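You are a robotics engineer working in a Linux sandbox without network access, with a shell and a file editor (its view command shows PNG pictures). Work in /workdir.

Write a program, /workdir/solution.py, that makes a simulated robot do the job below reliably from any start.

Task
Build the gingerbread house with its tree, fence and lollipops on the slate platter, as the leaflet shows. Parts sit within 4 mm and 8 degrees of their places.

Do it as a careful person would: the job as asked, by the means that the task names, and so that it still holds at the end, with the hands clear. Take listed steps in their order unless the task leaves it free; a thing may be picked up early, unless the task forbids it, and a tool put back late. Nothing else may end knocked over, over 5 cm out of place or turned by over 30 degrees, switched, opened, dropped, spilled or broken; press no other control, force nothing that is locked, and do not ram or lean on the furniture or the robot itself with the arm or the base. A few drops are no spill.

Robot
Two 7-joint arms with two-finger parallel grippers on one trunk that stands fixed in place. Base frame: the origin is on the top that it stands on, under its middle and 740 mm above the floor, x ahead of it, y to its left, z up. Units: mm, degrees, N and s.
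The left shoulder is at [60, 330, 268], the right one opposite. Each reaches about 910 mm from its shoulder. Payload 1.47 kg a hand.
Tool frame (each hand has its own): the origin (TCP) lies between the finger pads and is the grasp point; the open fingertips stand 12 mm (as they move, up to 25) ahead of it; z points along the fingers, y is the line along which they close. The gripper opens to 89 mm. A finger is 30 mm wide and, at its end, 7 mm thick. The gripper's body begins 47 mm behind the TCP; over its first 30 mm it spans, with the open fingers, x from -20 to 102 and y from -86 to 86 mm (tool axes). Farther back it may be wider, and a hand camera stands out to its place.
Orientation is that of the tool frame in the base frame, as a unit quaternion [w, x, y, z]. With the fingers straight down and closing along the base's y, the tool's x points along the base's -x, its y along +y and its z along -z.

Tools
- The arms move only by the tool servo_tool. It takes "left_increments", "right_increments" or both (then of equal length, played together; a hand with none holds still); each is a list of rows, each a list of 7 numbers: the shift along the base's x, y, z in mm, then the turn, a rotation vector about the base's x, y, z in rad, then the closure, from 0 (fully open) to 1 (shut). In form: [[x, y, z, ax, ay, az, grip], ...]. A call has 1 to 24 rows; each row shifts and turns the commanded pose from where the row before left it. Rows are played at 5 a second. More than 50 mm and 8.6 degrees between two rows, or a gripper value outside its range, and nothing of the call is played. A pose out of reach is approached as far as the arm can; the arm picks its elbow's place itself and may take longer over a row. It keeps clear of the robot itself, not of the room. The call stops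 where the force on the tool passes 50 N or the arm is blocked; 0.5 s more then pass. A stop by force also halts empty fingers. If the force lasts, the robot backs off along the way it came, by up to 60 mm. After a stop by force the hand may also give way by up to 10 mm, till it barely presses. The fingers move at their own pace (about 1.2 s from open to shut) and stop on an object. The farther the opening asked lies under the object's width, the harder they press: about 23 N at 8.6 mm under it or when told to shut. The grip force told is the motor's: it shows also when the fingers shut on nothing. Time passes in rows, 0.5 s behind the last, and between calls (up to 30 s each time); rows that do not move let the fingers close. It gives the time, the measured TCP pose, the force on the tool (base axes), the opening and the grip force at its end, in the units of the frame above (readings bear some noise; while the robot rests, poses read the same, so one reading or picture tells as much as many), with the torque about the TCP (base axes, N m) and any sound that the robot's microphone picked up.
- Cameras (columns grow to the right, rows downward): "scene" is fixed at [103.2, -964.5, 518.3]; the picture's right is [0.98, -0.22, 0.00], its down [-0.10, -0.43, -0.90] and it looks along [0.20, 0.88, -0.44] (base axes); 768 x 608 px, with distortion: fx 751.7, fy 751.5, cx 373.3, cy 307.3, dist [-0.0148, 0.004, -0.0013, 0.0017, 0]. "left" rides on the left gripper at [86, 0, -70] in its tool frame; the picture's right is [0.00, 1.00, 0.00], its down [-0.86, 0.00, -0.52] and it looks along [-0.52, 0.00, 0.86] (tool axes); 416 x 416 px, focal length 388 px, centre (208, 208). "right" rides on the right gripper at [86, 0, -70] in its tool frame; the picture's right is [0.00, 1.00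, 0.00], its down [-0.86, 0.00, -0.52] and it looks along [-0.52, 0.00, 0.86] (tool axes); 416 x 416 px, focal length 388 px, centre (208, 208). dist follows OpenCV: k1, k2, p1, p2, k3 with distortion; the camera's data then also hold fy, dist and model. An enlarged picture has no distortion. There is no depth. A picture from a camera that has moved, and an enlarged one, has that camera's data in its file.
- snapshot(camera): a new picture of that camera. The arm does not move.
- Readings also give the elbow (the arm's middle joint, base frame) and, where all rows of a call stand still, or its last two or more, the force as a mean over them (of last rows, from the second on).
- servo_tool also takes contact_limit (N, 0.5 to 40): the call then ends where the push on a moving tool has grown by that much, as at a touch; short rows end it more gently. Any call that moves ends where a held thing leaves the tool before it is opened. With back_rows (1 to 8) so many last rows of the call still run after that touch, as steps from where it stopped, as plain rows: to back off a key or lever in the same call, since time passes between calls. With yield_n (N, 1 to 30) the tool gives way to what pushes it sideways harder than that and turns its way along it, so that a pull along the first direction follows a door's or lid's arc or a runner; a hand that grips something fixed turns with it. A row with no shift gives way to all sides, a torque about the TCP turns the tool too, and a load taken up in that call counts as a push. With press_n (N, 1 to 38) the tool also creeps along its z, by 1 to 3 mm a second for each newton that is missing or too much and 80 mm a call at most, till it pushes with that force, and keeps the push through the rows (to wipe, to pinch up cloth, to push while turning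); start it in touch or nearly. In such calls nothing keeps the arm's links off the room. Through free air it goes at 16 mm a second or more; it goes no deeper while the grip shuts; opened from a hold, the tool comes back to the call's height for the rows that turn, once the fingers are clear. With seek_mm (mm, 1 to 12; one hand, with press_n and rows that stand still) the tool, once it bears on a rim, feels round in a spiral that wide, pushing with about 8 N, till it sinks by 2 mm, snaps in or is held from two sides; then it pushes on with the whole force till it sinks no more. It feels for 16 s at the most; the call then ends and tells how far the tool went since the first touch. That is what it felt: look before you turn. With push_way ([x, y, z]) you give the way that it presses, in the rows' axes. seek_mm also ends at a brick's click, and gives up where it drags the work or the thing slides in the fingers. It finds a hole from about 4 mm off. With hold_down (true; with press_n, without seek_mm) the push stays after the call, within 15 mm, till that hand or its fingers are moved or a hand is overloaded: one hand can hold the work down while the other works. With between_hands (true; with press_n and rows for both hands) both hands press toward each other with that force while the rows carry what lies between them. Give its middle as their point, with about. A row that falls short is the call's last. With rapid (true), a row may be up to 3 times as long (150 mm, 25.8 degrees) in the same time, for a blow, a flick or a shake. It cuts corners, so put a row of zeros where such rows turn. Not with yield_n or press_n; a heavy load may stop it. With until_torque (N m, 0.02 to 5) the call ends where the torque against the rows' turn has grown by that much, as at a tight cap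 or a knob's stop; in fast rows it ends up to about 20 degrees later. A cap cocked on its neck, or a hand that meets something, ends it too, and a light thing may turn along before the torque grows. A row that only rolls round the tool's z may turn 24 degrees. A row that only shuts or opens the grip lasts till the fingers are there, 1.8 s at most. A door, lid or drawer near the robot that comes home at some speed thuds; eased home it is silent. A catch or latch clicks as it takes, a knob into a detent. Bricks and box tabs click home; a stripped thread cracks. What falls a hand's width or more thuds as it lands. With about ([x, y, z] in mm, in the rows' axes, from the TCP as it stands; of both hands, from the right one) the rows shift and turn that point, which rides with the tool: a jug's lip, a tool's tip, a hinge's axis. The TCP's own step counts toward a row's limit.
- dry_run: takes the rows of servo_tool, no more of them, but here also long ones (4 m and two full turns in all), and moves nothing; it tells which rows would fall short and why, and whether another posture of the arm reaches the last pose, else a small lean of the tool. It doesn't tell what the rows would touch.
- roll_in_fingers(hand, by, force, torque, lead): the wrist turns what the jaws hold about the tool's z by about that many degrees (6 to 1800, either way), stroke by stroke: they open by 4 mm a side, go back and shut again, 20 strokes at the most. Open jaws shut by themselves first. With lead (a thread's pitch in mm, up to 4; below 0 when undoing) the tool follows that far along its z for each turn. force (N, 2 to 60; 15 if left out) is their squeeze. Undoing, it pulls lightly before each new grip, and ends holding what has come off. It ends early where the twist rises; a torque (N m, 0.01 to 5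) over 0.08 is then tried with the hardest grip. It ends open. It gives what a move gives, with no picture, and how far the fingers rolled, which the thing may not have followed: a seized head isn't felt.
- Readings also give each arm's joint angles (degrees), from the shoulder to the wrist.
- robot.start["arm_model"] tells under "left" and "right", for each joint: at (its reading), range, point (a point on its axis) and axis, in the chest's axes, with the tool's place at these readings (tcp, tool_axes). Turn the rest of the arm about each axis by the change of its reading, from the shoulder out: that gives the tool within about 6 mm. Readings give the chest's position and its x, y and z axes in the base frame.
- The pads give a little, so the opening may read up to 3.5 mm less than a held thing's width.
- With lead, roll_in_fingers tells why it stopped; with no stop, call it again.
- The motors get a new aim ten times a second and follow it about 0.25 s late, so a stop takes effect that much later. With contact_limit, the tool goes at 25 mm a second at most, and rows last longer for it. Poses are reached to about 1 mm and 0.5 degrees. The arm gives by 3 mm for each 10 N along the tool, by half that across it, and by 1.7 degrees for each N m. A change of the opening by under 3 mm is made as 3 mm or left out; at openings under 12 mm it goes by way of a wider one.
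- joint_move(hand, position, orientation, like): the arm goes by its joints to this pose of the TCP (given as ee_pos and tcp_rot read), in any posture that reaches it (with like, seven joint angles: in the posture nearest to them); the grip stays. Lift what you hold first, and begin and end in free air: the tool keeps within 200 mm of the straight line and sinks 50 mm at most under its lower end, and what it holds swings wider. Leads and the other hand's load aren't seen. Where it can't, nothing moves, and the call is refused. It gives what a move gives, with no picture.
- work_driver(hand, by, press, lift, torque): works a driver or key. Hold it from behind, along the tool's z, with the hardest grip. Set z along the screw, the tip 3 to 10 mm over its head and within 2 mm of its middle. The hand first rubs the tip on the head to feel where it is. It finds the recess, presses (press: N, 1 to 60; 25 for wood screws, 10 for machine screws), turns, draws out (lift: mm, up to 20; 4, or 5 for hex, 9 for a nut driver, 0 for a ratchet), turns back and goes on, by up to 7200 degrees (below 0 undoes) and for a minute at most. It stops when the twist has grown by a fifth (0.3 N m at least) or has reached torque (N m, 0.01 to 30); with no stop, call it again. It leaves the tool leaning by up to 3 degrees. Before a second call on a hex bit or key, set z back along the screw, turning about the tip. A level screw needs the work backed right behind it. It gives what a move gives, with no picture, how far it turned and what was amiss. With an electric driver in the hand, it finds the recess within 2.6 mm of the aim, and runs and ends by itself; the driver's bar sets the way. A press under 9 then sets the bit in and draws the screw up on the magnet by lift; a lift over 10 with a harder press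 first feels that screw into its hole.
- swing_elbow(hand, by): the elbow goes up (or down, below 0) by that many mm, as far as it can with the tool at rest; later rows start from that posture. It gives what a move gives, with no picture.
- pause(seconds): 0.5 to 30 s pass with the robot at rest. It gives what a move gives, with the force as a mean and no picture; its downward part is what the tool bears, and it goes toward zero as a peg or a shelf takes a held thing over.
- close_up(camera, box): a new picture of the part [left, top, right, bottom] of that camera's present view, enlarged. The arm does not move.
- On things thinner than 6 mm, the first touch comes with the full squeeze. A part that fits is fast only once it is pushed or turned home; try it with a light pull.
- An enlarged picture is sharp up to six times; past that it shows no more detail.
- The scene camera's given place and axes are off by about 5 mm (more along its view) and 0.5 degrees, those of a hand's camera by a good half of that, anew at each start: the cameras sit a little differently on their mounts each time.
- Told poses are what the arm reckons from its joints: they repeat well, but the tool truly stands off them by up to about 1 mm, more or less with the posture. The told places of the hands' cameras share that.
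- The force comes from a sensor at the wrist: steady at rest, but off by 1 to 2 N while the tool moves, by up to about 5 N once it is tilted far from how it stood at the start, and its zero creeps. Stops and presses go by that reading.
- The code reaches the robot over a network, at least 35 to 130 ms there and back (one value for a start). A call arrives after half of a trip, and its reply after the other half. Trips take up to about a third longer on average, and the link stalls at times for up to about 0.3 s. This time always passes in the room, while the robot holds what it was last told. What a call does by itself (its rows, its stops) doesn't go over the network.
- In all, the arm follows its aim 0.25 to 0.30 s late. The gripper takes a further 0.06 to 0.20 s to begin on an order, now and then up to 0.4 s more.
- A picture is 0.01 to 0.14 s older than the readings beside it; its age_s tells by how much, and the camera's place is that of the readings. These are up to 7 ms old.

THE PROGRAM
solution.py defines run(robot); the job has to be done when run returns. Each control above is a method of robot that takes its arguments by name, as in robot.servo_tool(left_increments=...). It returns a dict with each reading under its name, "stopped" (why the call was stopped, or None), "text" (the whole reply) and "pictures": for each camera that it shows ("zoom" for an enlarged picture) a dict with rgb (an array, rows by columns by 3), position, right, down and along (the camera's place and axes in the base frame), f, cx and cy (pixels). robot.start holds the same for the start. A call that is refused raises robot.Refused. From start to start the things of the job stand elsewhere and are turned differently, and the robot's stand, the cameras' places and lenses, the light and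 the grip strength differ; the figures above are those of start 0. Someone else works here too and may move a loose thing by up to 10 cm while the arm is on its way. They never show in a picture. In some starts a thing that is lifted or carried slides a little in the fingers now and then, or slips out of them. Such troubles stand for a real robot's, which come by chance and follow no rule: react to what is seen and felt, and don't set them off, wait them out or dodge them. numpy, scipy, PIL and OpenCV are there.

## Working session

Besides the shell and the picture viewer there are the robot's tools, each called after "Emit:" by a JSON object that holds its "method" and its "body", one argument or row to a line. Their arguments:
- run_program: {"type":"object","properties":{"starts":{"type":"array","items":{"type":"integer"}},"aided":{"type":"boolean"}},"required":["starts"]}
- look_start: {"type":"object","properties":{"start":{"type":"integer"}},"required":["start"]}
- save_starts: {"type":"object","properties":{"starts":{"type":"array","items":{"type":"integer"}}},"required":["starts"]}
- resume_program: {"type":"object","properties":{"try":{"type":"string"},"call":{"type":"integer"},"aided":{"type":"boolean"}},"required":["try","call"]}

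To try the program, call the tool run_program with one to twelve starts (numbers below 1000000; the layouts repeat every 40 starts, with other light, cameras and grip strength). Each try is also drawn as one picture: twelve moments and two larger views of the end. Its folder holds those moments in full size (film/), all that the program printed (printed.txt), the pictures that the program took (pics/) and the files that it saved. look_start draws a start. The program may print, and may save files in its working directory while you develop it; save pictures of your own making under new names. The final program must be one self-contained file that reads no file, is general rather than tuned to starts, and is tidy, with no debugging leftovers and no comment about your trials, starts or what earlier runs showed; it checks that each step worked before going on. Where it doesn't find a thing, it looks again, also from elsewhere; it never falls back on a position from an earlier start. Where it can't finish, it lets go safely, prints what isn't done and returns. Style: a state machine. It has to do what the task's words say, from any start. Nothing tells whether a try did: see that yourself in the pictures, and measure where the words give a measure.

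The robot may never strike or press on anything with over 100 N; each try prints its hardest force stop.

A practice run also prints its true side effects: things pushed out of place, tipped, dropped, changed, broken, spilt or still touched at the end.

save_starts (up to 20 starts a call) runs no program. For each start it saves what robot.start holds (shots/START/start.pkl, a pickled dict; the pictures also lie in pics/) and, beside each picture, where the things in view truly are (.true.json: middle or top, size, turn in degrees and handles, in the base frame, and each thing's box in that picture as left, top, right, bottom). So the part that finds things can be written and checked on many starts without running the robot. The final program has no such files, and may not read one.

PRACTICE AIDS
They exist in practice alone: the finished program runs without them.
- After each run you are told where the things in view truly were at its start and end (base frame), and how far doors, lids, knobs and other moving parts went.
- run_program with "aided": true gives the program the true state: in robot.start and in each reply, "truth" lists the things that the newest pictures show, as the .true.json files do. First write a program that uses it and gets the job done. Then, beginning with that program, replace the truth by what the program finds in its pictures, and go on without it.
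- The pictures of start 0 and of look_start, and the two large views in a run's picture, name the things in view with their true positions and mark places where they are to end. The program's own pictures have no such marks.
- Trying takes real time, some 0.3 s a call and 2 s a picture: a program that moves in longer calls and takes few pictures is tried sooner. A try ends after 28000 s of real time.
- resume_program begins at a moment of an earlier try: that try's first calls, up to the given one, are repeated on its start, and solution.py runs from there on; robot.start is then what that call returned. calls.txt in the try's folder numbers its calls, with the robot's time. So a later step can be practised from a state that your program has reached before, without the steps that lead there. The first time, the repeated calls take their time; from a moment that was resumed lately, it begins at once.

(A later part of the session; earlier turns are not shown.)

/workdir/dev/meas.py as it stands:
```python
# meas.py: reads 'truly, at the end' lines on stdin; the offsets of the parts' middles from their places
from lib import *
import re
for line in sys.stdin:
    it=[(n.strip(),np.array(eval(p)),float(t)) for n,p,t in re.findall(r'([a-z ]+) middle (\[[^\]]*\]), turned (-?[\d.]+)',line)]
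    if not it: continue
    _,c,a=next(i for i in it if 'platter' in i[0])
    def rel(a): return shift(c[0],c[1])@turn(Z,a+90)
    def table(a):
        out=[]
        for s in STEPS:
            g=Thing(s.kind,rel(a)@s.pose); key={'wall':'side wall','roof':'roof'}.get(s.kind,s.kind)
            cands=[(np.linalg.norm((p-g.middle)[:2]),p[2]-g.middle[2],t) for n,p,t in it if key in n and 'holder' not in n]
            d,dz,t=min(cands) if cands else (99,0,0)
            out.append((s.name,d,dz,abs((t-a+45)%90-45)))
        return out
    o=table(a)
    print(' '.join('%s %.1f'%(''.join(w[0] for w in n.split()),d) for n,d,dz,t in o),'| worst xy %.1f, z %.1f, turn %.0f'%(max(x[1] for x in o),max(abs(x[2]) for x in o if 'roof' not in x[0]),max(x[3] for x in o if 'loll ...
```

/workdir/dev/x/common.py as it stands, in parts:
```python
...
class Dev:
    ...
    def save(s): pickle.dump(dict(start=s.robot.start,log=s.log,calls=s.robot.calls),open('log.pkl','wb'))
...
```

Emit:
{"method": "run_program", "body": {
  "starts": [30,31,32,33,34,35,36,37,38,39],
  "aided": false
}}

```text
start 30: the program ran to its end; ended at 930 s after 523 calls; force stops 0; side effects: none; picture: runs/054_start30/film.png
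truly, at the start (base frame, mm): slate platter middle [366.0, -99.0, 12.0], turned -91.0 degrees; gingerbread side wall middle [354.0, 135.0, 36.0], turned -88.0 degrees; gingerbread side wall middle [392.0, 136.0, 36.0], turned -88.0 degrees; gingerbread door gable middle [430.0, 137.0, 52.0], turned -88.0 degrees; gingerbread back gable middle [468.0, 138.0, 52.0], turned -88.0 degrees; gingerbread roof panel middle [136.0, 14.0, 11.0], turned 102.0 degrees; gingerbread roof panel middle [279.0, -367.0, 11.0], turned -169.0 degrees; striped candy stick middle [207.0, -132.0, 12.0], turned -3.0 degrees; forked tree biscuit middle [429.0, -326.0, 37.0], turned -92.0 degrees; pointed tree biscuit middle [467.0, -328.0, 45.0], turned -92.0 degrees; fence biscuit middle [391.0, -324.0, 26.0], turned -92.0 degrees; orange lollipop middle [131.0, -261.0, 6.0], turned -136.0 degrees; orange lollipop middle [179.0, -252.0, 6.0], turned 91.0 degrees; gingerbread leaflet middle [621.0, -78.0, 133.0], turned -96.0 degrees; wall biscuit holder middle [411.0, 137.0, 9.0], turned -88.0 degrees; garden biscuit holder middle [410.0, -325.0, 12.0], turned -92.0 degrees
truly, at the end (base frame, mm): slate platter middle [366.0, -99.0, 12.0], turned -91.0 degrees; gingerbread side wall middle [385.0, -90.0, 40.0], turned 180.0 degrees; gingerbread side wall middle [385.0, -18.0, 40.0], turned 180.0 degrees; gingerbread door gable middle [349.0, -54.0, 56.0], turned -90.0 degrees; gingerbread back gable middle [421.0, -55.0, 56.0], turned -90.0 degrees; gingerbread roof panel middle [384.0, -86.0, 90.0], turned -91.0 degrees; gingerbread roof panel middle [386.0, -23.0, 90.0], turned 89.0 degrees; striped candy stick middle [385.0, -54.0, 107.0], turned -91.0 degrees; forked tree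 biscuit middle [401.0, -177.0, 41.0], turned -91.0 degrees; pointed tree biscuit middle [401.0, -178.0, 49.0], turned 1.0 degrees; fence biscuit middle [314.0, -173.0, 30.0], turned -91.0 degrees; orange lollipop middle [303.0, -92.0, 38.0], turned 60.0 degrees; orange lollipop middle [302.0, -14.0, 38.0], turned 41.0 degrees; green biscuit cutter middle [380.0, 330.0, 16.0], turned 25.0 degrees; stoneware crock middle [360.0, 465.0, 22.0], turned -90.0 degrees; purple biscuit cutter middle [260.0, 350.0, 16.0], turned -90.0 degrees
The house is built.

start 31: the program ran to its end; ended at 1104 s after 621 calls; force stops 0; side effects: none; picture: runs/054_start31/film.png
truly, at the start (base frame, mm): slate platter middle [401.0, -107.0, 12.0], turned -90.0 degrees; gingerbread side wall middle [362.0, 144.0, 36.0], turned -85.0 degrees; gingerbread side wall middle [399.0, 148.0, 36.0], turned -85.0 degrees; gingerbread door gable middle [437.0, 151.0, 52.0], turned -85.0 degrees; gingerbread back gable middle [475.0, 155.0, 52.0], turned -85.0 degrees; gingerbread roof panel middle [158.0, -114.0, 11.0], turned -162.0 degrees; striped candy stick middle [262.0, -190.0, 12.0], turned -23.0 degrees; forked tree biscuit middle [417.0, -327.0, 37.0], turned -79.0 degrees; pointed tree biscuit middle [454.0, -319.0, 45.0], turned -79.0 degrees; fence biscuit middle [380.0, -334.0, 26.0], turned -79.0 degrees; orange lollipop middle [232.0, -334.0, 6.0], turned -180.0 degrees; orange lollipop middle [252.0, -406.0, 6.0], turned -104.0 degrees; garden biscuit holder middle [399.0, -330.0, 12.0], turned -79.0 degrees; gingerbread leaflet middle [636.0, -91.0, 133.0], turned -87.0 degrees; wall biscuit holder middle [418.0, 149.0, 9.0], turned -85.0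 degrees; stick rest middle [262.0, -189.0, 6.0], turned -113.0 degrees
truly, at the end (base frame, mm): slate platter middle [401.0, -107.0, 12.0], turned -90.0 degrees; gingerbread side wall middle [419.0, -98.0, 40.0], turned -180.0 degrees; gingerbread side wall middle [419.0, -26.0, 40.0], turned -180.0 degrees; gingerbread door gable middle [383.0, -62.0, 56.0], turned -90.0 degrees; gingerbread back gable middle [455.0, -62.0, 56.0], turned -90.0 degrees; gingerbread roof panel middle [418.0, -30.0, 90.0], turned 90.0 degrees; gingerbread roof panel middle [416.0, -93.0, 90.0], turned 90.0 degrees; striped candy stick middle [418.0, -62.0, 107.0], turned -90.0 degrees; forked tree biscuit middle [437.0, -184.0, 41.0], turned -90.0 degrees; pointed tree biscuit middle [436.0, -184.0, 49.0], turned 0.0 degrees; fence biscuit middle [350.0, -182.0, 30.0], turned -90.0 degrees; orange lollipop middle [338.0, -21.0, 38.0], turned 21.0 degrees; orange lollipop middle [337.0, -101.0, 38.0], turned -14.0 degrees; green biscuit cutter middle [380.0, 330.0, 16.0], turned 25.0 degrees; orange biscuit cutter middle [295.0, 270.0, 16.0], turned -21.0 degrees; wooden lid middle [495.0, 390.0, 18.0], turned -90.0 degrees
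right lollipop: the part has left the fingers
right lollipop: the part has left the fingers
The house is built.

start 32: the program ran to its end; ended at 923 s after 545 calls; force stops 0; side effects: none; picture: runs/054_start32/film.png
truly, at the start (base frame, mm): slate platter middle [370.0, -297.0, 12.0], turned -88.0 degrees; gingerbread side wall middle [323.0, -72.0, 36.0], turned -78.0 degrees; gingerbread side wall middle [360.0, -65.0, 36.0], turned -78.0 degrees; gingerbread door gable middle [398.0, -57.0, 52.0], turned -78.0 degrees; gingerbread back gable middle [435.0, -49.0, 52.0], turned -78.0 degrees; gingerbread roof panel middle [220.0, -170.0, 11.0], turned -15.0 degrees; gingerbread roof panel middle [107.0, -484.0, 11.0], turned -151.0 degrees; striped candy stick middle [239.0, -346.0, 12.0], turned 2.0 degrees; forked tree biscuit middle [418.0, -537.0, 37.0], turned -87.0 degrees; pointed tree biscuit middle [456.0, -535.0, 45.0], turned -87.0 degrees; fence biscuit middle [380.0, -539.0, 26.0], turned -87.0 degrees; orange lollipop middle [564.0, -570.0, 6.0], turned -69.0 degrees; orange lollipop middle [185.0, -369.0, 6.0], turned 180.0 degrees; wall biscuit holder middle [379.0, -61.0, 9.0], turned -78.0 degrees; green biscuit cutter middle [380.0, 130.0, 16.0], turned 25.0 degrees; garden biscuit holder middle [399.0, -538.0, 12.0], turned -87.0 degrees
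truly, at the end (base frame, mm): slate platter middle [370.0, -297.0, 12.0], turned -88.0 degrees; gingerbread side wall middle [388.0, -288.0, 40.0], turned 2.0 degrees; gingerbread side wall middle [386.0, -216.0, 40.0], turned -178.0 degrees; gingerbread door gable middle [351.0, -253.0, 56.0], turned -88.0 degrees; gingerbread back gable middle [423.0, -251.0, 56.0], turned -88.0 degrees; gingerbread roof panel middle [385.0, -220.0, 90.0], turned -89.0 degrees; gingerbread roof panel middle [387.0, -284.0, 90.0], turned -89.0 degrees; striped candy stick middle [386.0, -252.0, 107.0], turned 91.0 degrees; forked tree biscuit middle [407.0, -374.0, 41.0], turned -88.0 degrees; pointed tree biscuit middle [407.0, -374.0, 49.0], turned 1.0 degrees; fence biscuit middle [321.0, -374.0, 30.0], turned -88.0 degrees; orange lollipop middle [302.0, -216.0, 38.0], turned 20.0 degrees; orange lollipop middle [304.0, -294.0, 38.0], turned 164.0 degrees; teal biscuit cutter middle [390.0, 400.0, 16.0], turned 48.0 degrees; pink biscuit cutter middle [260.0, 375.0, 16.0], turned -67.0 degrees; yellow biscuit cutter middle [295.0, 460.0, 16.0], turned 2.0 degrees
The house is built.

start 33: the program ran to its end; ended at 944 s after 529 calls; force stops 0; side effects: none; picture: runs/054_start33/film.png
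truly, at the start (base frame, mm): slate platter middle [382.0, -113.0, 12.0], turned -78.0 degrees; gingerbread side wall middle [302.0, 157.0, 36.0], turned -98.0 degrees; gingerbread side wall middle [339.0, 152.0, 36.0], turned -98.0 degrees; gingerbread door gable middle [377.0, 146.0, 52.0], turned -98.0 degrees; gingerbread back gable middle [414.0, 141.0, 52.0], turned -98.0 degrees; gingerbread roof panel middle [183.0, 30.0, 11.0], turned -36.0 degrees; gingerbread roof panel middle [103.0, -150.0, 11.0], turned -28.0 degrees; striped candy stick middle [229.0, -119.0, 12.0], turned 9.0 degrees; forked tree biscuit middle [424.0, -332.0, 37.0], turned -90.0 degrees; pointed tree biscuit middle [462.0, -332.0, 45.0], turned -90.0 degrees; fence biscuit middle [386.0, -332.0, 26.0], turned -90.0 degrees; orange lollipop middle [491.0, -436.0, 6.0], turned 84.0 degrees; orange lollipop middle [571.0, -367.0, 6.0], turned -70.0 degrees; garden biscuit holder middle [405.0, -332.0, 12.0], turned -90.0 degrees; wall biscuit holder middle [358.0, 149.0, 9.0], turned -98.0 degrees; gingerbread leaflet middle [611.0, -58.0, 133.0], turned -89.0 degrees
truly, at the end (base frame, mm): slate platter middle [382.0, -113.0, 12.0], turned -78.0 degrees; gingerbread side wall middle [398.0, -101.0, 40.0], turned -169.0 degrees; gingerbread side wall middle [383.0, -31.0, 40.0], turned -169.0 degrees; gingerbread door gable middle [356.0, -73.0, 56.0], turned -79.0 degrees; gingerbread back gable middle [425.0, -59.0, 56.0], turned -79.0 degrees; gingerbread roof panel middle [385.0, -34.0, 90.0], turned -79.0 degrees; gingerbread roof panel middle [397.0, -97.0, 90.0], turned -79.0 degrees; striped candy stick middle [391.0, -66.0, 107.0], turned -79.0 degrees; forked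 tree biscuit middle [432.0, -183.0, 41.0], turned -78.0 degrees; pointed tree biscuit middle [432.0, -182.0, 49.0], turned 11.0 degrees; fence biscuit middle [347.0, -197.0, 30.0], turned -78.0 degrees; orange lollipop middle [301.0, -44.0, 38.0], turned 51.0 degrees; orange lollipop middle [320.0, -120.0, 38.0], turned 50.0 degrees; green biscuit cutter middle [380.0, 330.0, 16.0], turned 25.0 degrees; stoneware crock middle [360.0, 465.0, 22.0], turned -90.0 degrees; purple biscuit cutter middle [260.0, 350.0, 16.0], turned -90.0 degrees
The house is built.

start 34: the program ran to its end; ended at 923 s after 528 calls; force stops 0; side effects: none; picture: runs/054_start34/film.png
truly, at the start (base frame, mm): slate platter middle [333.0, -68.0, 12.0], turned -98.0 degrees; gingerbread side wall middle [289.0, 195.0, 36.0], turned -87.0 degrees; gingerbread side wall middle [327.0, 197.0, 36.0], turned -87.0 degrees; gingerbread door gable middle [365.0, 199.0, 52.0], turned -87.0 degrees; gingerbread back gable middle [403.0, 200.0, 52.0], turned -87.0 degrees; gingerbread roof panel middle [184.0, 161.0, 11.0], turned 152.0 degrees; gingerbread roof panel middle [144.0, -182.0, 11.0], turned -112.0 degrees; striped candy stick middle [157.0, -2.0, 12.0], turned -8.0 degrees; forked tree biscuit middle [353.0, -292.0, 37.0], turned -83.0 degrees; pointed tree biscuit middle [391.0, -288.0, 45.0], turned -83.0 degrees; fence biscuit middle [315.0, -297.0, 26.0], turned -83.0 degrees; orange lollipop middle [477.0, -269.0, 6.0], turned -150.0 degrees; orange lollipop middle [223.0, -364.0, 6.0], turned -91.0 degrees; gingerbread leaflet middle [580.0, 60.0, 133.0], turned -95.0 degrees; garden biscuit holder middle [334.0, -294.0, 12.0], turned -83.0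 degrees; wall biscuit holder middle [346.0, 198.0, 9.0], turned -87.0 degrees
truly, at the end (base frame, mm): slate platter middle [333.0, -68.0, 12.0], turned -98.0 degrees; gingerbread side wall middle [351.0, -61.0, 40.0], turned 172.0 degrees; gingerbread side wall middle [361.0, 10.0, 40.0], turned 172.0 degrees; gingerbread door gable middle [320.0, -21.0, 56.0], turned -98.0 degrees; gingerbread back gable middle [391.0, -30.0, 56.0], turned -98.0 degrees; gingerbread roof panel middle [362.0, 6.0, 90.0], turned 82.0 degrees; gingerbread roof panel middle [352.0, -57.0, 90.0], turned -98.0 degrees; striped candy stick middle [357.0, -26.0, 107.0], turned 82.0 degrees; forked tree biscuit middle [357.0, -149.0, 41.0], turned -98.0 degrees; pointed tree biscuit middle [357.0, -149.0, 49.0], turned 172.0 degrees; fence biscuit middle [272.0, -135.0, 30.0], turned -98.0 degrees; orange lollipop middle [283.0, 26.0, 38.0], turned 28.0 degrees; orange lollipop middle [270.0, -52.0, 38.0], turned 91.0 degrees; green biscuit cutter middle [330.0, 380.0, 16.0], turned 25.0 degrees; wooden lid middle [445.0, 440.0, 18.0], turned -90.0 degrees; orange biscuit cutter middle [245.0, 320.0, 16.0], turned -21.0 degrees
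The house is built.

start 35: the program ran to its end; ended at 1106 s after 618 calls; force stops 0; side effects: none; picture: runs/054_start35/film.png
truly, at the start (base frame, mm): slate platter middle [321.0, -61.0, 12.0], turned -92.0 degrees; gingerbread side wall middle [335.0, 187.0, 36.0], turned -92.0 degrees; gingerbread side wall middle [373.0, 185.0, 36.0], turned -92.0 degrees; gingerbread door gable middle [411.0, 184.0, 52.0], turned -92.0 degrees; gingerbread back gable middle [449.0, 183.0, 52.0], turned -92.0 degrees; gingerbread roof panel middle [138.0, 106.0, 11.0], turned -88.0 degrees; gingerbread roof panel middle [65.0, -185.0, 11.0], turned 120.0 degrees; striped candy stick middle [174.0, -99.0, 12.0], turned 5.0 degrees; forked tree biscuit middle [389.0, -323.0, 37.0], turned -99.0 degrees; pointed tree biscuit middle [427.0, -329.0, 45.0], turned -99.0 degrees; fence biscuit middle [352.0, -317.0, 26.0], turned -99.0 degrees; orange lollipop middle [147.0, -7.0, 6.0], turned -86.0 degrees; orange lollipop middle [465.0, -198.0, 6.0], turned -34.0 degrees; gingerbread leaflet middle [584.0, -60.0, 133.0], turned -90.0 degrees; garden biscuit holder middle [370.0, -320.0, 12.0], turned -99.0 degrees; wall biscuit holder middle [392.0, 185.0, 9.0], turned -92.0 degrees
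truly, at the end (base frame, mm): slate platter middle [321.0, -61.0, 12.0], turned -92.0 degrees; gingerbread side wall middle [340.0, -53.0, 40.0], turned 178.0 degrees; gingerbread side wall middle [342.0, 19.0, 40.0], turned 178.0 degrees; gingerbread door gable middle [305.0, -16.0, 56.0], turned -92.0 degrees; gingerbread back gable middle [378.0, -19.0, 56.0], turned -92.0 degrees; gingerbread roof panel middle [341.0, 14.0, 90.0], turned -92.0 degrees; gingerbread roof panel middle [339.0, -49.0, 90.0], turned 88.0 degrees; striped candy stick middle [341.0, -17.0, 107.0], turned -92.0 degrees; forked tree biscuit middle [353.0, -140.0, 41.0], turned -92.0 degrees; pointed tree biscuit middle [353.0, -140.0, 49.0], turned 178.0 degrees; fence biscuit middle [267.0, -134.0, 30.0], turned -92.0 degrees; orange lollipop middle [256.0, -55.0, 38.0], turned 77.0 degrees; orange lollipop middle [260.0, 25.0, 38.0], turned 58.0 degrees; green biscuit cutter middle [330.0, 380.0, 16.0], turned 25.0 degrees; wooden lid middle [445.0, 440.0, 18.0], turned -90.0 degrees; orange biscuit cutter middle [245.0, 320.0, 16.0], turned -21.0 degrees
right wall: the part has left the fingers
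door gable: the part has left the fingers
right roof: the fingers closed on nothing
The house is built.

start 36: the program ran to its end; ended at 1151 s after 609 calls; force stops 0; side effects: none; picture: runs/054_start36/film.png
truly, at the start (base frame, mm): slate platter middle [370.0, -110.0, 12.0], turned -90.0 degrees; gingerbread side wall middle [314.0, 151.0, 36.0], turned -92.0 degrees; gingerbread side wall middle [352.0, 150.0, 36.0], turned -92.0 degrees; gingerbread door gable middle [390.0, 149.0, 52.0], turned -92.0 degrees; gingerbread back gable middle [428.0, 147.0, 52.0], turned -92.0 degrees; gingerbread roof panel middle [197.0, 34.0, 11.0], turned 41.0 degrees; gingerbread roof panel middle [218.0, -366.0, 11.0], turned 29.0 degrees; striped candy stick middle [206.0, -101.0, 12.0], turned -10.0 degrees; forked tree biscuit middle [407.0, -376.0, 37.0], turned -103.0 degrees; pointed tree biscuit middle [444.0, -384.0, 45.0], turned -103.0 degrees; fence biscuit middle [370.0, -367.0, 26.0], turned -103.0 degrees; orange lollipop middle [482.0, -195.0, 6.0], turned 101.0 degrees; orange lollipop middle [536.0, -396.0, 6.0], turned 130.0 degrees; gingerbread leaflet middle [643.0, -121.0, 133.0], turned -91.0 degrees; garden biscuit holder middle [389.0, -372.0, 12.0], turned -103.0 degrees; wall biscuit holder middle [371.0, 149.0, 9.0], turned -92.0 degrees
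truly, at the end (base frame, mm): slate platter middle [370.0, -110.0, 12.0], turned -90.0 degrees; gingerbread side wall middle [388.0, -101.0, 40.0], turned -180.0 degrees; gingerbread side wall middle [387.0, -29.0, 40.0], turned 0.0 degrees; gingerbread door gable middle [352.0, -65.0, 56.0], turned -90.0 degrees; gingerbread back gable middle [423.0, -65.0, 56.0], turned -90.0 degrees; gingerbread roof panel middle [387.0, -33.0, 90.0], turned -90.0 degrees; gingerbread roof panel middle [389.0, -97.0, 90.0], turned 90.0 degrees; striped candy stick middle [388.0, -65.0, 107.0], turned -90.0 degrees; forked tree biscuit middle [405.0, -187.0, 41.0], turned -91.0 degrees; pointed tree biscuit middle [406.0, -187.0, 49.0], turned -2.0 degrees; fence biscuit middle [318.0, -185.0, 30.0], turned -90.0 degrees; orange lollipop middle [306.0, -105.0, 38.0], turned 77.0 degrees; orange lollipop middle [305.0, -26.0, 38.0], turned 38.0 degrees; green biscuit cutter middle [380.0, 330.0, 16.0], turned 25.0 degrees; stoneware crock middle [360.0, 465.0, 22.0], turned -90.0 degrees; purple biscuit cutter middle [260.0, 350.0, 16.0], turned -90.0 degrees
left wall: the part has left the fingers
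right wall: the part is not where it was
The house is built.

start 37: the program ran to its end; ended at 918 s after 506 calls; force stops 0; side effects: none; picture: runs/054_start37/film.png
truly, at the start (base frame, mm): slate platter middle [385.0, -121.0, 12.0], turned -91.0 degrees; gingerbread side wall middle [349.0, 158.0, 36.0], turned -90.0 degrees; gingerbread side wall middle [387.0, 158.0, 36.0], turned -90.0 degrees; gingerbread door gable middle [425.0, 158.0, 52.0], turned -90.0 degrees; gingerbread back gable middle [463.0, 158.0, 52.0], turned -90.0 degrees; gingerbread roof panel middle [123.0, -24.0, 11.0], turned -19.0 degrees; gingerbread roof panel middle [178.0, -319.0, 11.0], turned 94.0 degrees; striped candy stick middle [221.0, -92.0, 12.0], turned 27.0 degrees; forked tree biscuit middle [408.0, -371.0, 37.0], turned -95.0 degrees; pointed tree biscuit middle [446.0, -375.0, 45.0], turned -95.0 degrees; fence biscuit middle [370.0, -368.0, 26.0], turned -95.0 degrees; orange lollipop middle [503.0, -343.0, 6.0], turned 156.0 degrees; orange lollipop middle [151.0, -222.0, 6.0], turned -34.0 degrees; gingerbread leaflet middle [619.0, -15.0, 133.0], turned -97.0 degrees; stick rest middle [221.0, -92.0, 6.0], turned -63.0 degrees; wall biscuit holder middle [406.0, 158.0, 9.0], turned -90.0 degrees
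truly, at the end (base frame, mm): slate platter middle [385.0, -121.0, 12.0], turned -91.0 degrees; gingerbread side wall middle [403.0, -112.0, 40.0], turned 179.0 degrees; gingerbread side wall middle [405.0, -40.0, 40.0], turned 179.0 degrees; gingerbread door gable middle [368.0, -75.0, 56.0], turned -91.0 degrees; gingerbread back gable middle [440.0, -77.0, 56.0], turned -91.0 degrees; gingerbread roof panel middle [405.0, -44.0, 90.0], turned -91.0 degrees; gingerbread roof panel middle [402.0, -108.0, 90.0], turned 89.0 degrees; striped candy stick middle [403.0, -76.0, 107.0], turned 89.0 degrees; forked tree biscuit middle [418.0, -199.0, 41.0], turned -92.0 degrees; pointed tree biscuit middle [419.0, -199.0, 49.0], turned -1.0 degrees; fence biscuit middle [332.0, -195.0, 30.0], turned -92.0 degrees; orange lollipop middle [321.0, -36.0, 38.0], turned 19.0 degrees; orange lollipop middle [321.0, -116.0, 38.0], turned 96.0 degrees; green biscuit cutter middle [380.0, 330.0, 16.0], turned 25.0 degrees; stoneware crock middle [360.0, 465.0, 22.0], turned -90.0 degrees; purple biscuit cutter middle [260.0, 350.0, 16.0], turned -90.0 degrees
The house is built.

start 38: the program ran to its end; ended at 998 s after 545 calls; force stops 0; side effects: none; picture: runs/054_start38/film.png
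truly, at the start (base frame, mm): slate platter middle [370.0, -160.0, 12.0], turned -90.0 degrees; gingerbread side wall middle [344.0, 103.0, 36.0], turned -95.0 degrees; gingerbread side wall middle [381.0, 100.0, 36.0], turned -95.0 degrees; gingerbread door gable middle [419.0, 97.0, 52.0], turned -95.0 degrees; gingerbread back gable middle [457.0, 93.0, 52.0], turned -95.0 degrees; gingerbread roof panel middle [146.0, 68.0, 11.0], turned 154.0 degrees; gingerbread roof panel middle [221.0, -352.0, 11.0], turned 89.0 degrees; striped candy stick middle [250.0, -230.0, 12.0], turned -4.0 degrees; forked tree biscuit middle [412.0, -430.0, 37.0], turned -84.0 degrees; pointed tree biscuit middle [450.0, -427.0, 45.0], turned -84.0 degrees; fence biscuit middle [374.0, -434.0, 26.0], turned -84.0 degrees; orange lollipop middle [481.0, -238.0, 6.0], turned 89.0 degrees; garden biscuit holder middle [393.0, -432.0, 12.0], turned -84.0 degrees; wall biscuit holder middle [400.0, 98.0, 9.0], turned -95.0 degrees; gingerbread leaflet middle [640.0, -124.0, 133.0], turned -88.0 degrees; stick rest middle [250.0, -230.0, 6.0], turned -94.0 degrees
truly, at the end (base frame, mm): slate platter middle [370.0, -160.0, 12.0], turned -90.0 degrees; gingerbread side wall middle [387.0, -151.0, 40.0], turned -180.0 degrees; gingerbread side wall middle [387.0, -79.0, 40.0], turned -180.0 degrees; gingerbread door gable middle [351.0, -116.0, 56.0], turned -90.0 degrees; gingerbread back gable middle [423.0, -115.0, 56.0], turned -90.0 degrees; gingerbread roof panel middle [387.0, -84.0, 90.0], turned 90.0 degrees; gingerbread roof panel middle [389.0, -147.0, 90.0], turned 90.0 degrees; striped candy stick middle [388.0, -115.0, 107.0], turned 90.0 degrees; forked tree biscuit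 middle [405.0, -238.0, 41.0], turned -90.0 degrees; pointed tree biscuit middle [405.0, -238.0, 49.0], turned 0.0 degrees; fence biscuit middle [319.0, -234.0, 30.0], turned -90.0 degrees; orange lollipop middle [305.0, -76.0, 38.0], turned 20.0 degrees; orange lollipop middle [305.0, -156.0, 38.0], turned 76.0 degrees; green biscuit cutter middle [380.0, 280.0, 16.0], turned 25.0 degrees; red biscuit cutter middle [255.0, 415.0, 16.0], turned -44.0 degrees; wooden lid middle [495.0, 340.0, 18.0], turned -90.0 degrees
right lollipop: the part has left the fingers
The house is built.

start 39: the program ran to its end; ended at 1336 s after 745 calls; force stops 0; side effects: none; picture: runs/054_start39/film.png
truly, at the start (base frame, mm): slate platter middle [328.0, -371.0, 12.0], turned -92.0 degrees; gingerbread side wall middle [299.0, -91.0, 36.0], turned -102.0 degrees; gingerbread side wall middle [336.0, -100.0, 36.0], turned -102.0 degrees; gingerbread door gable middle [373.0, -108.0, 52.0], turned -102.0 degrees; gingerbread back gable middle [411.0, -116.0, 52.0], turned -102.0 degrees; gingerbread roof panel middle [101.0, -185.0, 11.0], turned 85.0 degrees; gingerbread roof panel middle [35.0, -486.0, 11.0], turned 58.0 degrees; striped candy stick middle [170.0, -287.0, 12.0], turned -34.0 degrees; forked tree biscuit middle [374.0, -582.0, 37.0], turned -90.0 degrees; pointed tree biscuit middle [412.0, -582.0, 45.0], turned -90.0 degrees; fence biscuit middle [336.0, -582.0, 26.0], turned -90.0 degrees; orange lollipop middle [209.0, -562.0, 6.0], turned -148.0 degrees; orange lollipop middle [177.0, -666.0, 6.0], turned -59.0 degrees; wall biscuit holder middle [355.0, -104.0, 9.0], turned -102.0 degrees; green biscuit cutter middle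 [330.0, 80.0, 16.0], turned 25.0 degrees; orange biscuit cutter middle [245.0, 20.0, 16.0], turned -21.0 degrees
truly, at the end (base frame, mm): slate platter middle [328.0, -371.0, 12.0], turned -92.0 degrees; gingerbread side wall middle [346.0, -363.0, 40.0], turned -2.0 degrees; gingerbread side wall middle [348.0, -291.0, 40.0], turned 178.0 degrees; gingerbread door gable middle [311.0, -325.0, 56.0], turned -92.0 degrees; gingerbread back gable middle [383.0, -328.0, 56.0], turned -92.0 degrees; gingerbread roof panel middle [346.0, -358.0, 90.0], turned 88.0 degrees; gingerbread roof panel middle [348.0, -295.0, 90.0], turned 88.0 degrees; striped candy stick middle [348.0, -327.0, 107.0], turned -92.0 degrees; forked tree biscuit middle [361.0, -451.0, 41.0], turned -92.0 degrees; pointed tree biscuit middle [361.0, -451.0, 49.0], turned -1.0 degrees; fence biscuit middle [273.0, -444.0, 30.0], turned 89.0 degrees; orange lollipop middle [263.0, -364.0, 38.0], turned 138.0 degrees; orange lollipop middle [267.0, -284.0, 38.0], turned 19.0 degrees; teal biscuit cutter middle [340.0, 350.0, 16.0], turned 48.0 degrees; yellow biscuit cutter middle [245.0, 410.0, 16.0], turned 2.0 degrees; white biscuit cutter middle [435.0, 285.0, 16.0], turned 71.0 degrees
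right lollipop: the part or the platter is not seen as expected
right lollipop: the part did not go home
right lollipop: the part is not where it was
The house is built.
```

```bash
cd /workdir/dev; python3 meas.py <<'E'
slate platter middle [366.0, -99.0, 12.0], turned -91.0 degrees; gingerbread side wall middle [385.0, -90.0, 40.0], turned 180.0 degrees; gingerbread side wall middle [385.0, -18.0, 40.0], turned 180.0 degrees; gingerbread door gable middle [349.0, -54.0, 56.0], turned -90.0 degrees; gingerbread back gable middle [421.0, -55.0, 56.0], turned -90.0 degrees; gingerbread roof panel middle [384.0, -86.0, 90.0], turned -91.0 degrees; gingerbread roof panel middle [386.0, -23.0, 90.0], turned 89.0 degrees; striped candy stick middle [385.0, -54.0, 107.0], turned -91.0 degrees; forked tree biscuit middle [401.0, -177.0, 41.0], turned -91.0 degrees; pointed tree biscuit middle [401.0, -178.0, 49.0], turned 1.0 degrees; fence biscuit middle [314.0, -173.0, 30.0], turned -91.0 degrees; orange lollipop middle [303.0, -92.0, 38.0], turned 60.0 degrees; orange lollipop middle [302.0, -14.0, 38.0], turned 41.0 degrees
slate platter middle [401.0, -107.0, 12.0], turned -90.0 degrees; gingerbread side wall middle [419.0, -98.0, 40.0], turned -180.0 degrees; gingerbread side wall middle [419.0, -26.0, 40.0], turned -180.0 degrees; gingerbread door gable middle [383.0, -62.0, 56.0], turned -90.0 degrees; gingerbread back gable middle [455.0, -62.0, 56.0], turned -90.0 degrees; gingerbread roof panel middle [418.0, -30.0, 90.0], turned 90.0 degrees; gingerbread roof panel middle [416.0, -93.0, 90.0], turned 90.0 degrees; striped candy stick middle [418.0, -62.0, 107.0], turned -90.0 degrees; forked tree biscuit middle [437.0, -184.0, 41.0], turned -90.0 degrees; pointed tree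 biscuit middle [436.0, -184.0, 49.0], turned 0.0 degrees; fence biscuit middle [350.0, -182.0, 30.0], turned -90.0 degrees; orange lollipop middle [338.0, -21.0, 38.0], turned 21.0 degrees; orange lollipop middle [337.0, -101.0, 38.0], turned -14.0 degrees
slate platter middle [370.0, -297.0, 12.0], turned -88.0 degrees; gingerbread side wall middle [388.0, -288.0, 40.0], turned 2.0 degrees; gingerbread side wall middle [386.0, -216.0, 40.0], turned -178.0 degrees; gingerbread door gable middle [351.0, -253.0, 56.0], turned -88.0 degrees; gingerbread back gable middle [423.0, -251.0, 56.0], turned -88.0 degrees; gingerbread roof panel middle [385.0, -220.0, 90.0], turned -89.0 degrees; gingerbread roof panel middle [387.0, -284.0, 90.0], turned -89.0 degrees; striped candy stick middle [386.0, -252.0, 107.0], turned 91.0 degrees; forked tree biscuit middle [407.0, -374.0, 41.0], turned -88.0 degrees; pointed tree biscuit middle [407.0, -374.0, 49.0], turned 1.0 degrees; fence biscuit middle [321.0, -374.0, 30.0], turned -88.0 degrees; orange lollipop middle [302.0, -216.0, 38.0], turned 20.0 degrees; orange lollipop middle [304.0, -294.0, 38.0], turned 164.0 degrees
slate platter middle [382.0, -113.0, 12.0], turned -78.0 degrees; gingerbread side wall middle [398.0, -101.0, 40.0], turned -169.0 degrees; gingerbread side wall middle [383.0, -31.0, 40.0], turned -169.0 degrees; gingerbread door gable middle [356.0, -73.0, 56.0], turned -79.0 degrees; gingerbread back gable middle [425.0, -59.0, 56.0], turned -79.0 degrees; gingerbread roof panel middle [385.0, -34.0, 90.0], turned -79.0 degrees; gingerbread roof panel middle [397.0, -97.0, 90.0], turned -79.0 degrees; striped candy stick middle [391.0, -66.0, 107.0], turned -79.0 degrees; forked tree biscuit middle [432.0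, -183.0, 41.0], turned -78.0 degrees; pointed tree biscuit middle [432.0, -182.0, 49.0], turned 11.0 degrees; fence biscuit middle [347.0, -197.0, 30.0], turned -78.0 degrees; orange lollipop middle [301.0, -44.0, 38.0], turned 51.0 degrees; orange lollipop middle [320.0, -120.0, 38.0], turned 50.0 degrees
slate platter middle [333.0, -68.0, 12.0], turned -98.0 degrees; gingerbread side wall middle [351.0, -61.0, 40.0], turned 172.0 degrees; gingerbread side wall middle [361.0, 10.0, 40.0], turned 172.0 degrees; gingerbread door gable middle [320.0, -21.0, 56.0], turned -98.0 degrees; gingerbread back gable middle [391.0, -30.0, 56.0], turned -98.0 degrees; gingerbread roof panel middle [362.0, 6.0, 90.0], turned 82.0 degrees; gingerbread roof panel middle [352.0, -57.0, 90.0], turned -98.0 degrees; striped candy stick middle [357.0, -26.0, 107.0], turned 82.0 degrees; forked tree biscuit middle [357.0, -149.0, 41.0], turned -98.0 degrees; pointed tree biscuit middle [357.0, -149.0, 49.0], turned 172.0 degrees; fence biscuit middle [272.0, -135.0, 30.0], turned -98.0 degrees; orange lollipop middle [283.0, 26.0, 38.0], turned 28.0 degrees; orange lollipop middle [270.0, -52.0, 38.0], turned 91.0 degrees
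slate platter middle [321.0, -61.0, 12.0], turned -92.0 degrees; gingerbread side wall middle [340.0, -53.0, 40.0], turned 178.0 degrees; gingerbread side wall middle [342.0, 19.0, 40.0], turned 178.0 degrees; gingerbread door gable middle [305.0, -16.0, 56.0], turned -92.0 degrees; gingerbread back gable middle [378.0, -19.0, 56.0], turned -92.0 degrees; gingerbread roof panel middle [341.0, 14.0, 90.0], turned -92.0 degrees; gingerbread roof panel middle [339.0, -49.0, 90.0], turned 88.0 degrees; striped candy stick middle [341.0, -17.0, 107.0], turned -92.0 degrees; forked tree biscuit middle [353.0, -140.0, 41.0], turned -92.0 degrees; pointed tree biscuit middle [353.0, -140.0, 49.0], turned 178.0 degrees; fence biscuit middle [267.0, -134.0, 30.0], turned -92.0 degrees; orange lollipop middle [256.0, -55.0, 38.0], turned 77.0 degrees; orange lollipop middle [260.0, 25.0, 38.0], turned 58.0 degrees
slate platter middle [370.0, -110.0, 12.0], turned -90.0 degrees; gingerbread side wall middle [388.0, -101.0, 40.0], turned -180.0 degrees; gingerbread side wall middle [387.0, -29.0, 40.0], turned 0.0 degrees; gingerbread door gable middle [352.0, -65.0, 56.0], turned -90.0 degrees; gingerbread back gable middle [423.0, -65.0, 56.0], turned -90.0 degrees; gingerbread roof panel middle [387.0, -33.0, 90.0], turned -90.0 degrees; gingerbread roof panel middle [389.0, -97.0, 90.0], turned 90.0 degrees; striped candy stick middle [388.0, -65.0, 107.0], turned -90.0 degrees; forked tree biscuit middle [405.0, -187.0, 41.0], turned -91.0 degrees; pointed tree biscuit middle [406.0, -187.0, 49.0], turned -2.0 degrees; fence biscuit middle [318.0, -185.0, 30.0], turned -90.0 degrees; orange lollipop middle [306.0, -105.0, 38.0], turned 77.0 degrees; orange lollipop middle [305.0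, -26.0, 38.0], turned 38.0 degrees
slate platter middle [385.0, -121.0, 12.0], turned -91.0 degrees; gingerbread side wall middle [403.0, -112.0, 40.0], turned 179.0 degrees; gingerbread side wall middle [405.0, -40.0, 40.0], turned 179.0 degrees; gingerbread door gable middle [368.0, -75.0, 56.0], turned -91.0 degrees; gingerbread back gable middle [440.0, -77.0, 56.0], turned -91.0 degrees; gingerbread roof panel middle [405.0, -44.0, 90.0], turned -91.0 degrees; gingerbread roof panel middle [402.0, -108.0, 90.0], turned 89.0 degrees; striped candy stick middle [403.0, -76.0, 107.0], turned 89.0 degrees; forked tree biscuit middle [418.0, -199.0, 41.0], turned -92.0 degrees; pointed tree biscuit middle [419.0, -199.0, 49.0], turned -1.0 degrees; fence biscuit middle [332.0, -195.0, 30.0], turned -92.0 degrees; orange lollipop middle [321.0, -36.0, 38.0], turned 19.0 degrees; orange lollipop middle [321.0, -116.0, 38.0], turned 96.0 degrees
slate platter middle [370.0, -160.0, 12.0], turned -90.0 degrees; gingerbread side wall middle [387.0, -151.0, 40.0], turned -180.0 degrees; gingerbread side wall middle [387.0, -79.0, 40.0], turned -180.0 degrees; gingerbread door gable middle [351.0, -116.0, 56.0], turned -90.0 degrees; gingerbread back gable middle [423.0, -115.0, 56.0], turned -90.0 degrees; gingerbread roof panel middle [387.0, -84.0, 90.0], turned 90.0 degrees; gingerbread roof panel middle [389.0, -147.0, 90.0], turned 90.0 degrees; striped candy stick middle [388.0, -115.0, 107.0], turned 90.0 degrees; forked tree biscuit middle [405.0, -238.0, 41.0], turned -90.0 degrees; pointed tree biscuit middle [405.0, -238.0, 49.0], turned 0.0 degrees; fence biscuit middle [319.0, -234.0, 30.0], turned -90.0 degrees; orange lollipop middle [305.0, -76.0, 38.0], turned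 20.0 degrees; orange lollipop middle [305.0, -156.0, 38.0], turned 76.0 degrees
slate platter middle [328.0, -371.0, 12.0], turned -92.0 degrees; gingerbread side wall middle [346.0, -363.0, 40.0], turned -2.0 degrees; gingerbread side wall middle [348.0, -291.0, 40.0], turned 178.0 degrees; gingerbread door gable middle [311.0, -325.0, 56.0], turned -92.0 degrees; gingerbread back gable middle [383.0, -328.0, 56.0], turned -92.0 degrees; gingerbread roof panel middle [346.0, -358.0, 90.0], turned 88.0 degrees; gingerbread roof panel middle [348.0, -295.0, 90.0], turned 88.0 degrees; striped candy stick middle [348.0, -327.0, 107.0], turned -92.0 degrees; forked tree biscuit middle [361.0, -451.0, 41.0], turned -92.0 degrees; pointed tree biscuit middle [361.0, -451.0, 49.0], turned -1.0 degrees; fence biscuit middle [273.0, -444.0, 30.0], turned 89.0 degrees; orange lollipop middle [263.0, -364.0, 38.0], turned 138.0 degrees; orange lollipop middle [267.0, -284.0, 38.0], turned 19.0 degrees
E
cd /workdir; python3 - <<'E'
from PIL import Image
import glob
W=Image.new('RGB',(416*5,416*4))
for k,s in enumerate(range(30,40)):
    fs=sorted(glob.glob(f'runs/054_start{s}/pics/*.png'),key=lambda f:int(f.split('/')[-1].split('_')[0]))
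    for j,f in enumerate((fs[-4],fs[-2])):
        W.paste(Image.open(f).resize((416,416)),(416*(k%5),416*(2*(k//5)+j)))
W.save('dev/m1.png')
E
```

```text
rw 0.9 lw 0.5 bg 0.2 dg 0.4 lr 0.7 rr 0.4 cs 0.4 ft 1.7 pt 1.4 f 1.4 ll 1.9 rl 1.3 | worst xy 1.9, z 0.5, turn 2
rw 0.0 lw 0.0 bg 0.0 dg 0.0 lr 1.2 rr 3.0 cs 1.0 ft 1.7 pt 1.4 f 1.1 ll 1.4 rl 1.0 | worst xy 3.0, z 0.5, turn 0
rw 0.7 lw 1.0 bg 1.0 dg 0.7 lr 0.3 rr 1.3 cs 0.7 ft 0.7 pt 0.7 f 0.4 ll 2.0 rl 1.9 | worst xy 2.0, z 0.5, turn 1
rw 0.6 lw 1.0 bg 1.3 dg 1.0 lr 1.4 rr 1.1 cs 1.1 ft 0.8 pt 0.7 f 0.5 ll 1.1 rl 2.2 | worst xy 2.2, z 0.5, turn 1
rw 1.2 lw 1.1 bg 2.0 dg 1.4 lr 1.0 rr 0.7 cs 0.1 ft 1.5 pt 1.5 f 1.1 ll 1.8 rl 2.2 | worst xy 2.2, z 0.5, turn 0
rw 0.8 lw 0.4 bg 1.8 dg 0.7 lr 1.0 rr 1.1 cs 0.6 ft 0.6 pt 0.6 f 0.8 ll 1.2 rl 1.7 | worst xy 1.8, z 0.5, turn 0
rw 0.0 lw 1.0 bg 1.0 dg 0.0 lr 1.2 rr 1.2 cs 0.0 ft 1.4 pt 1.7 f 0.2 ll 1.4 rl 0.0 | worst xy 1.7, z 0.5, turn 2
rw 0.4 lw 0.7 bg 0.2 dg 0.7 lr 1.1 rr 1.3 cs 0.8 ft 1.2 pt 1.1 f 0.5 ll 1.9 rl 1.1 | worst xy 1.9, z 0.5, turn 1
rw 1.0 lw 1.0 bg 1.0 dg 1.4 lr 1.1 rr 1.2 cs 0.0 ft 0.4 pt 0.4 f 1.6 ll 1.4 rl 1.4 | worst xy 1.6, z 0.5, turn 0
rw 0.5 lw 0.9 bg 0.5 dg 0.7 lr 0.7 rr 0.5 cs 0.6 ft 0.9 pt 0.9 f 0.5 ll 0.2 rl 1.2 | worst xy 1.2, z 0.5, turn 1
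```

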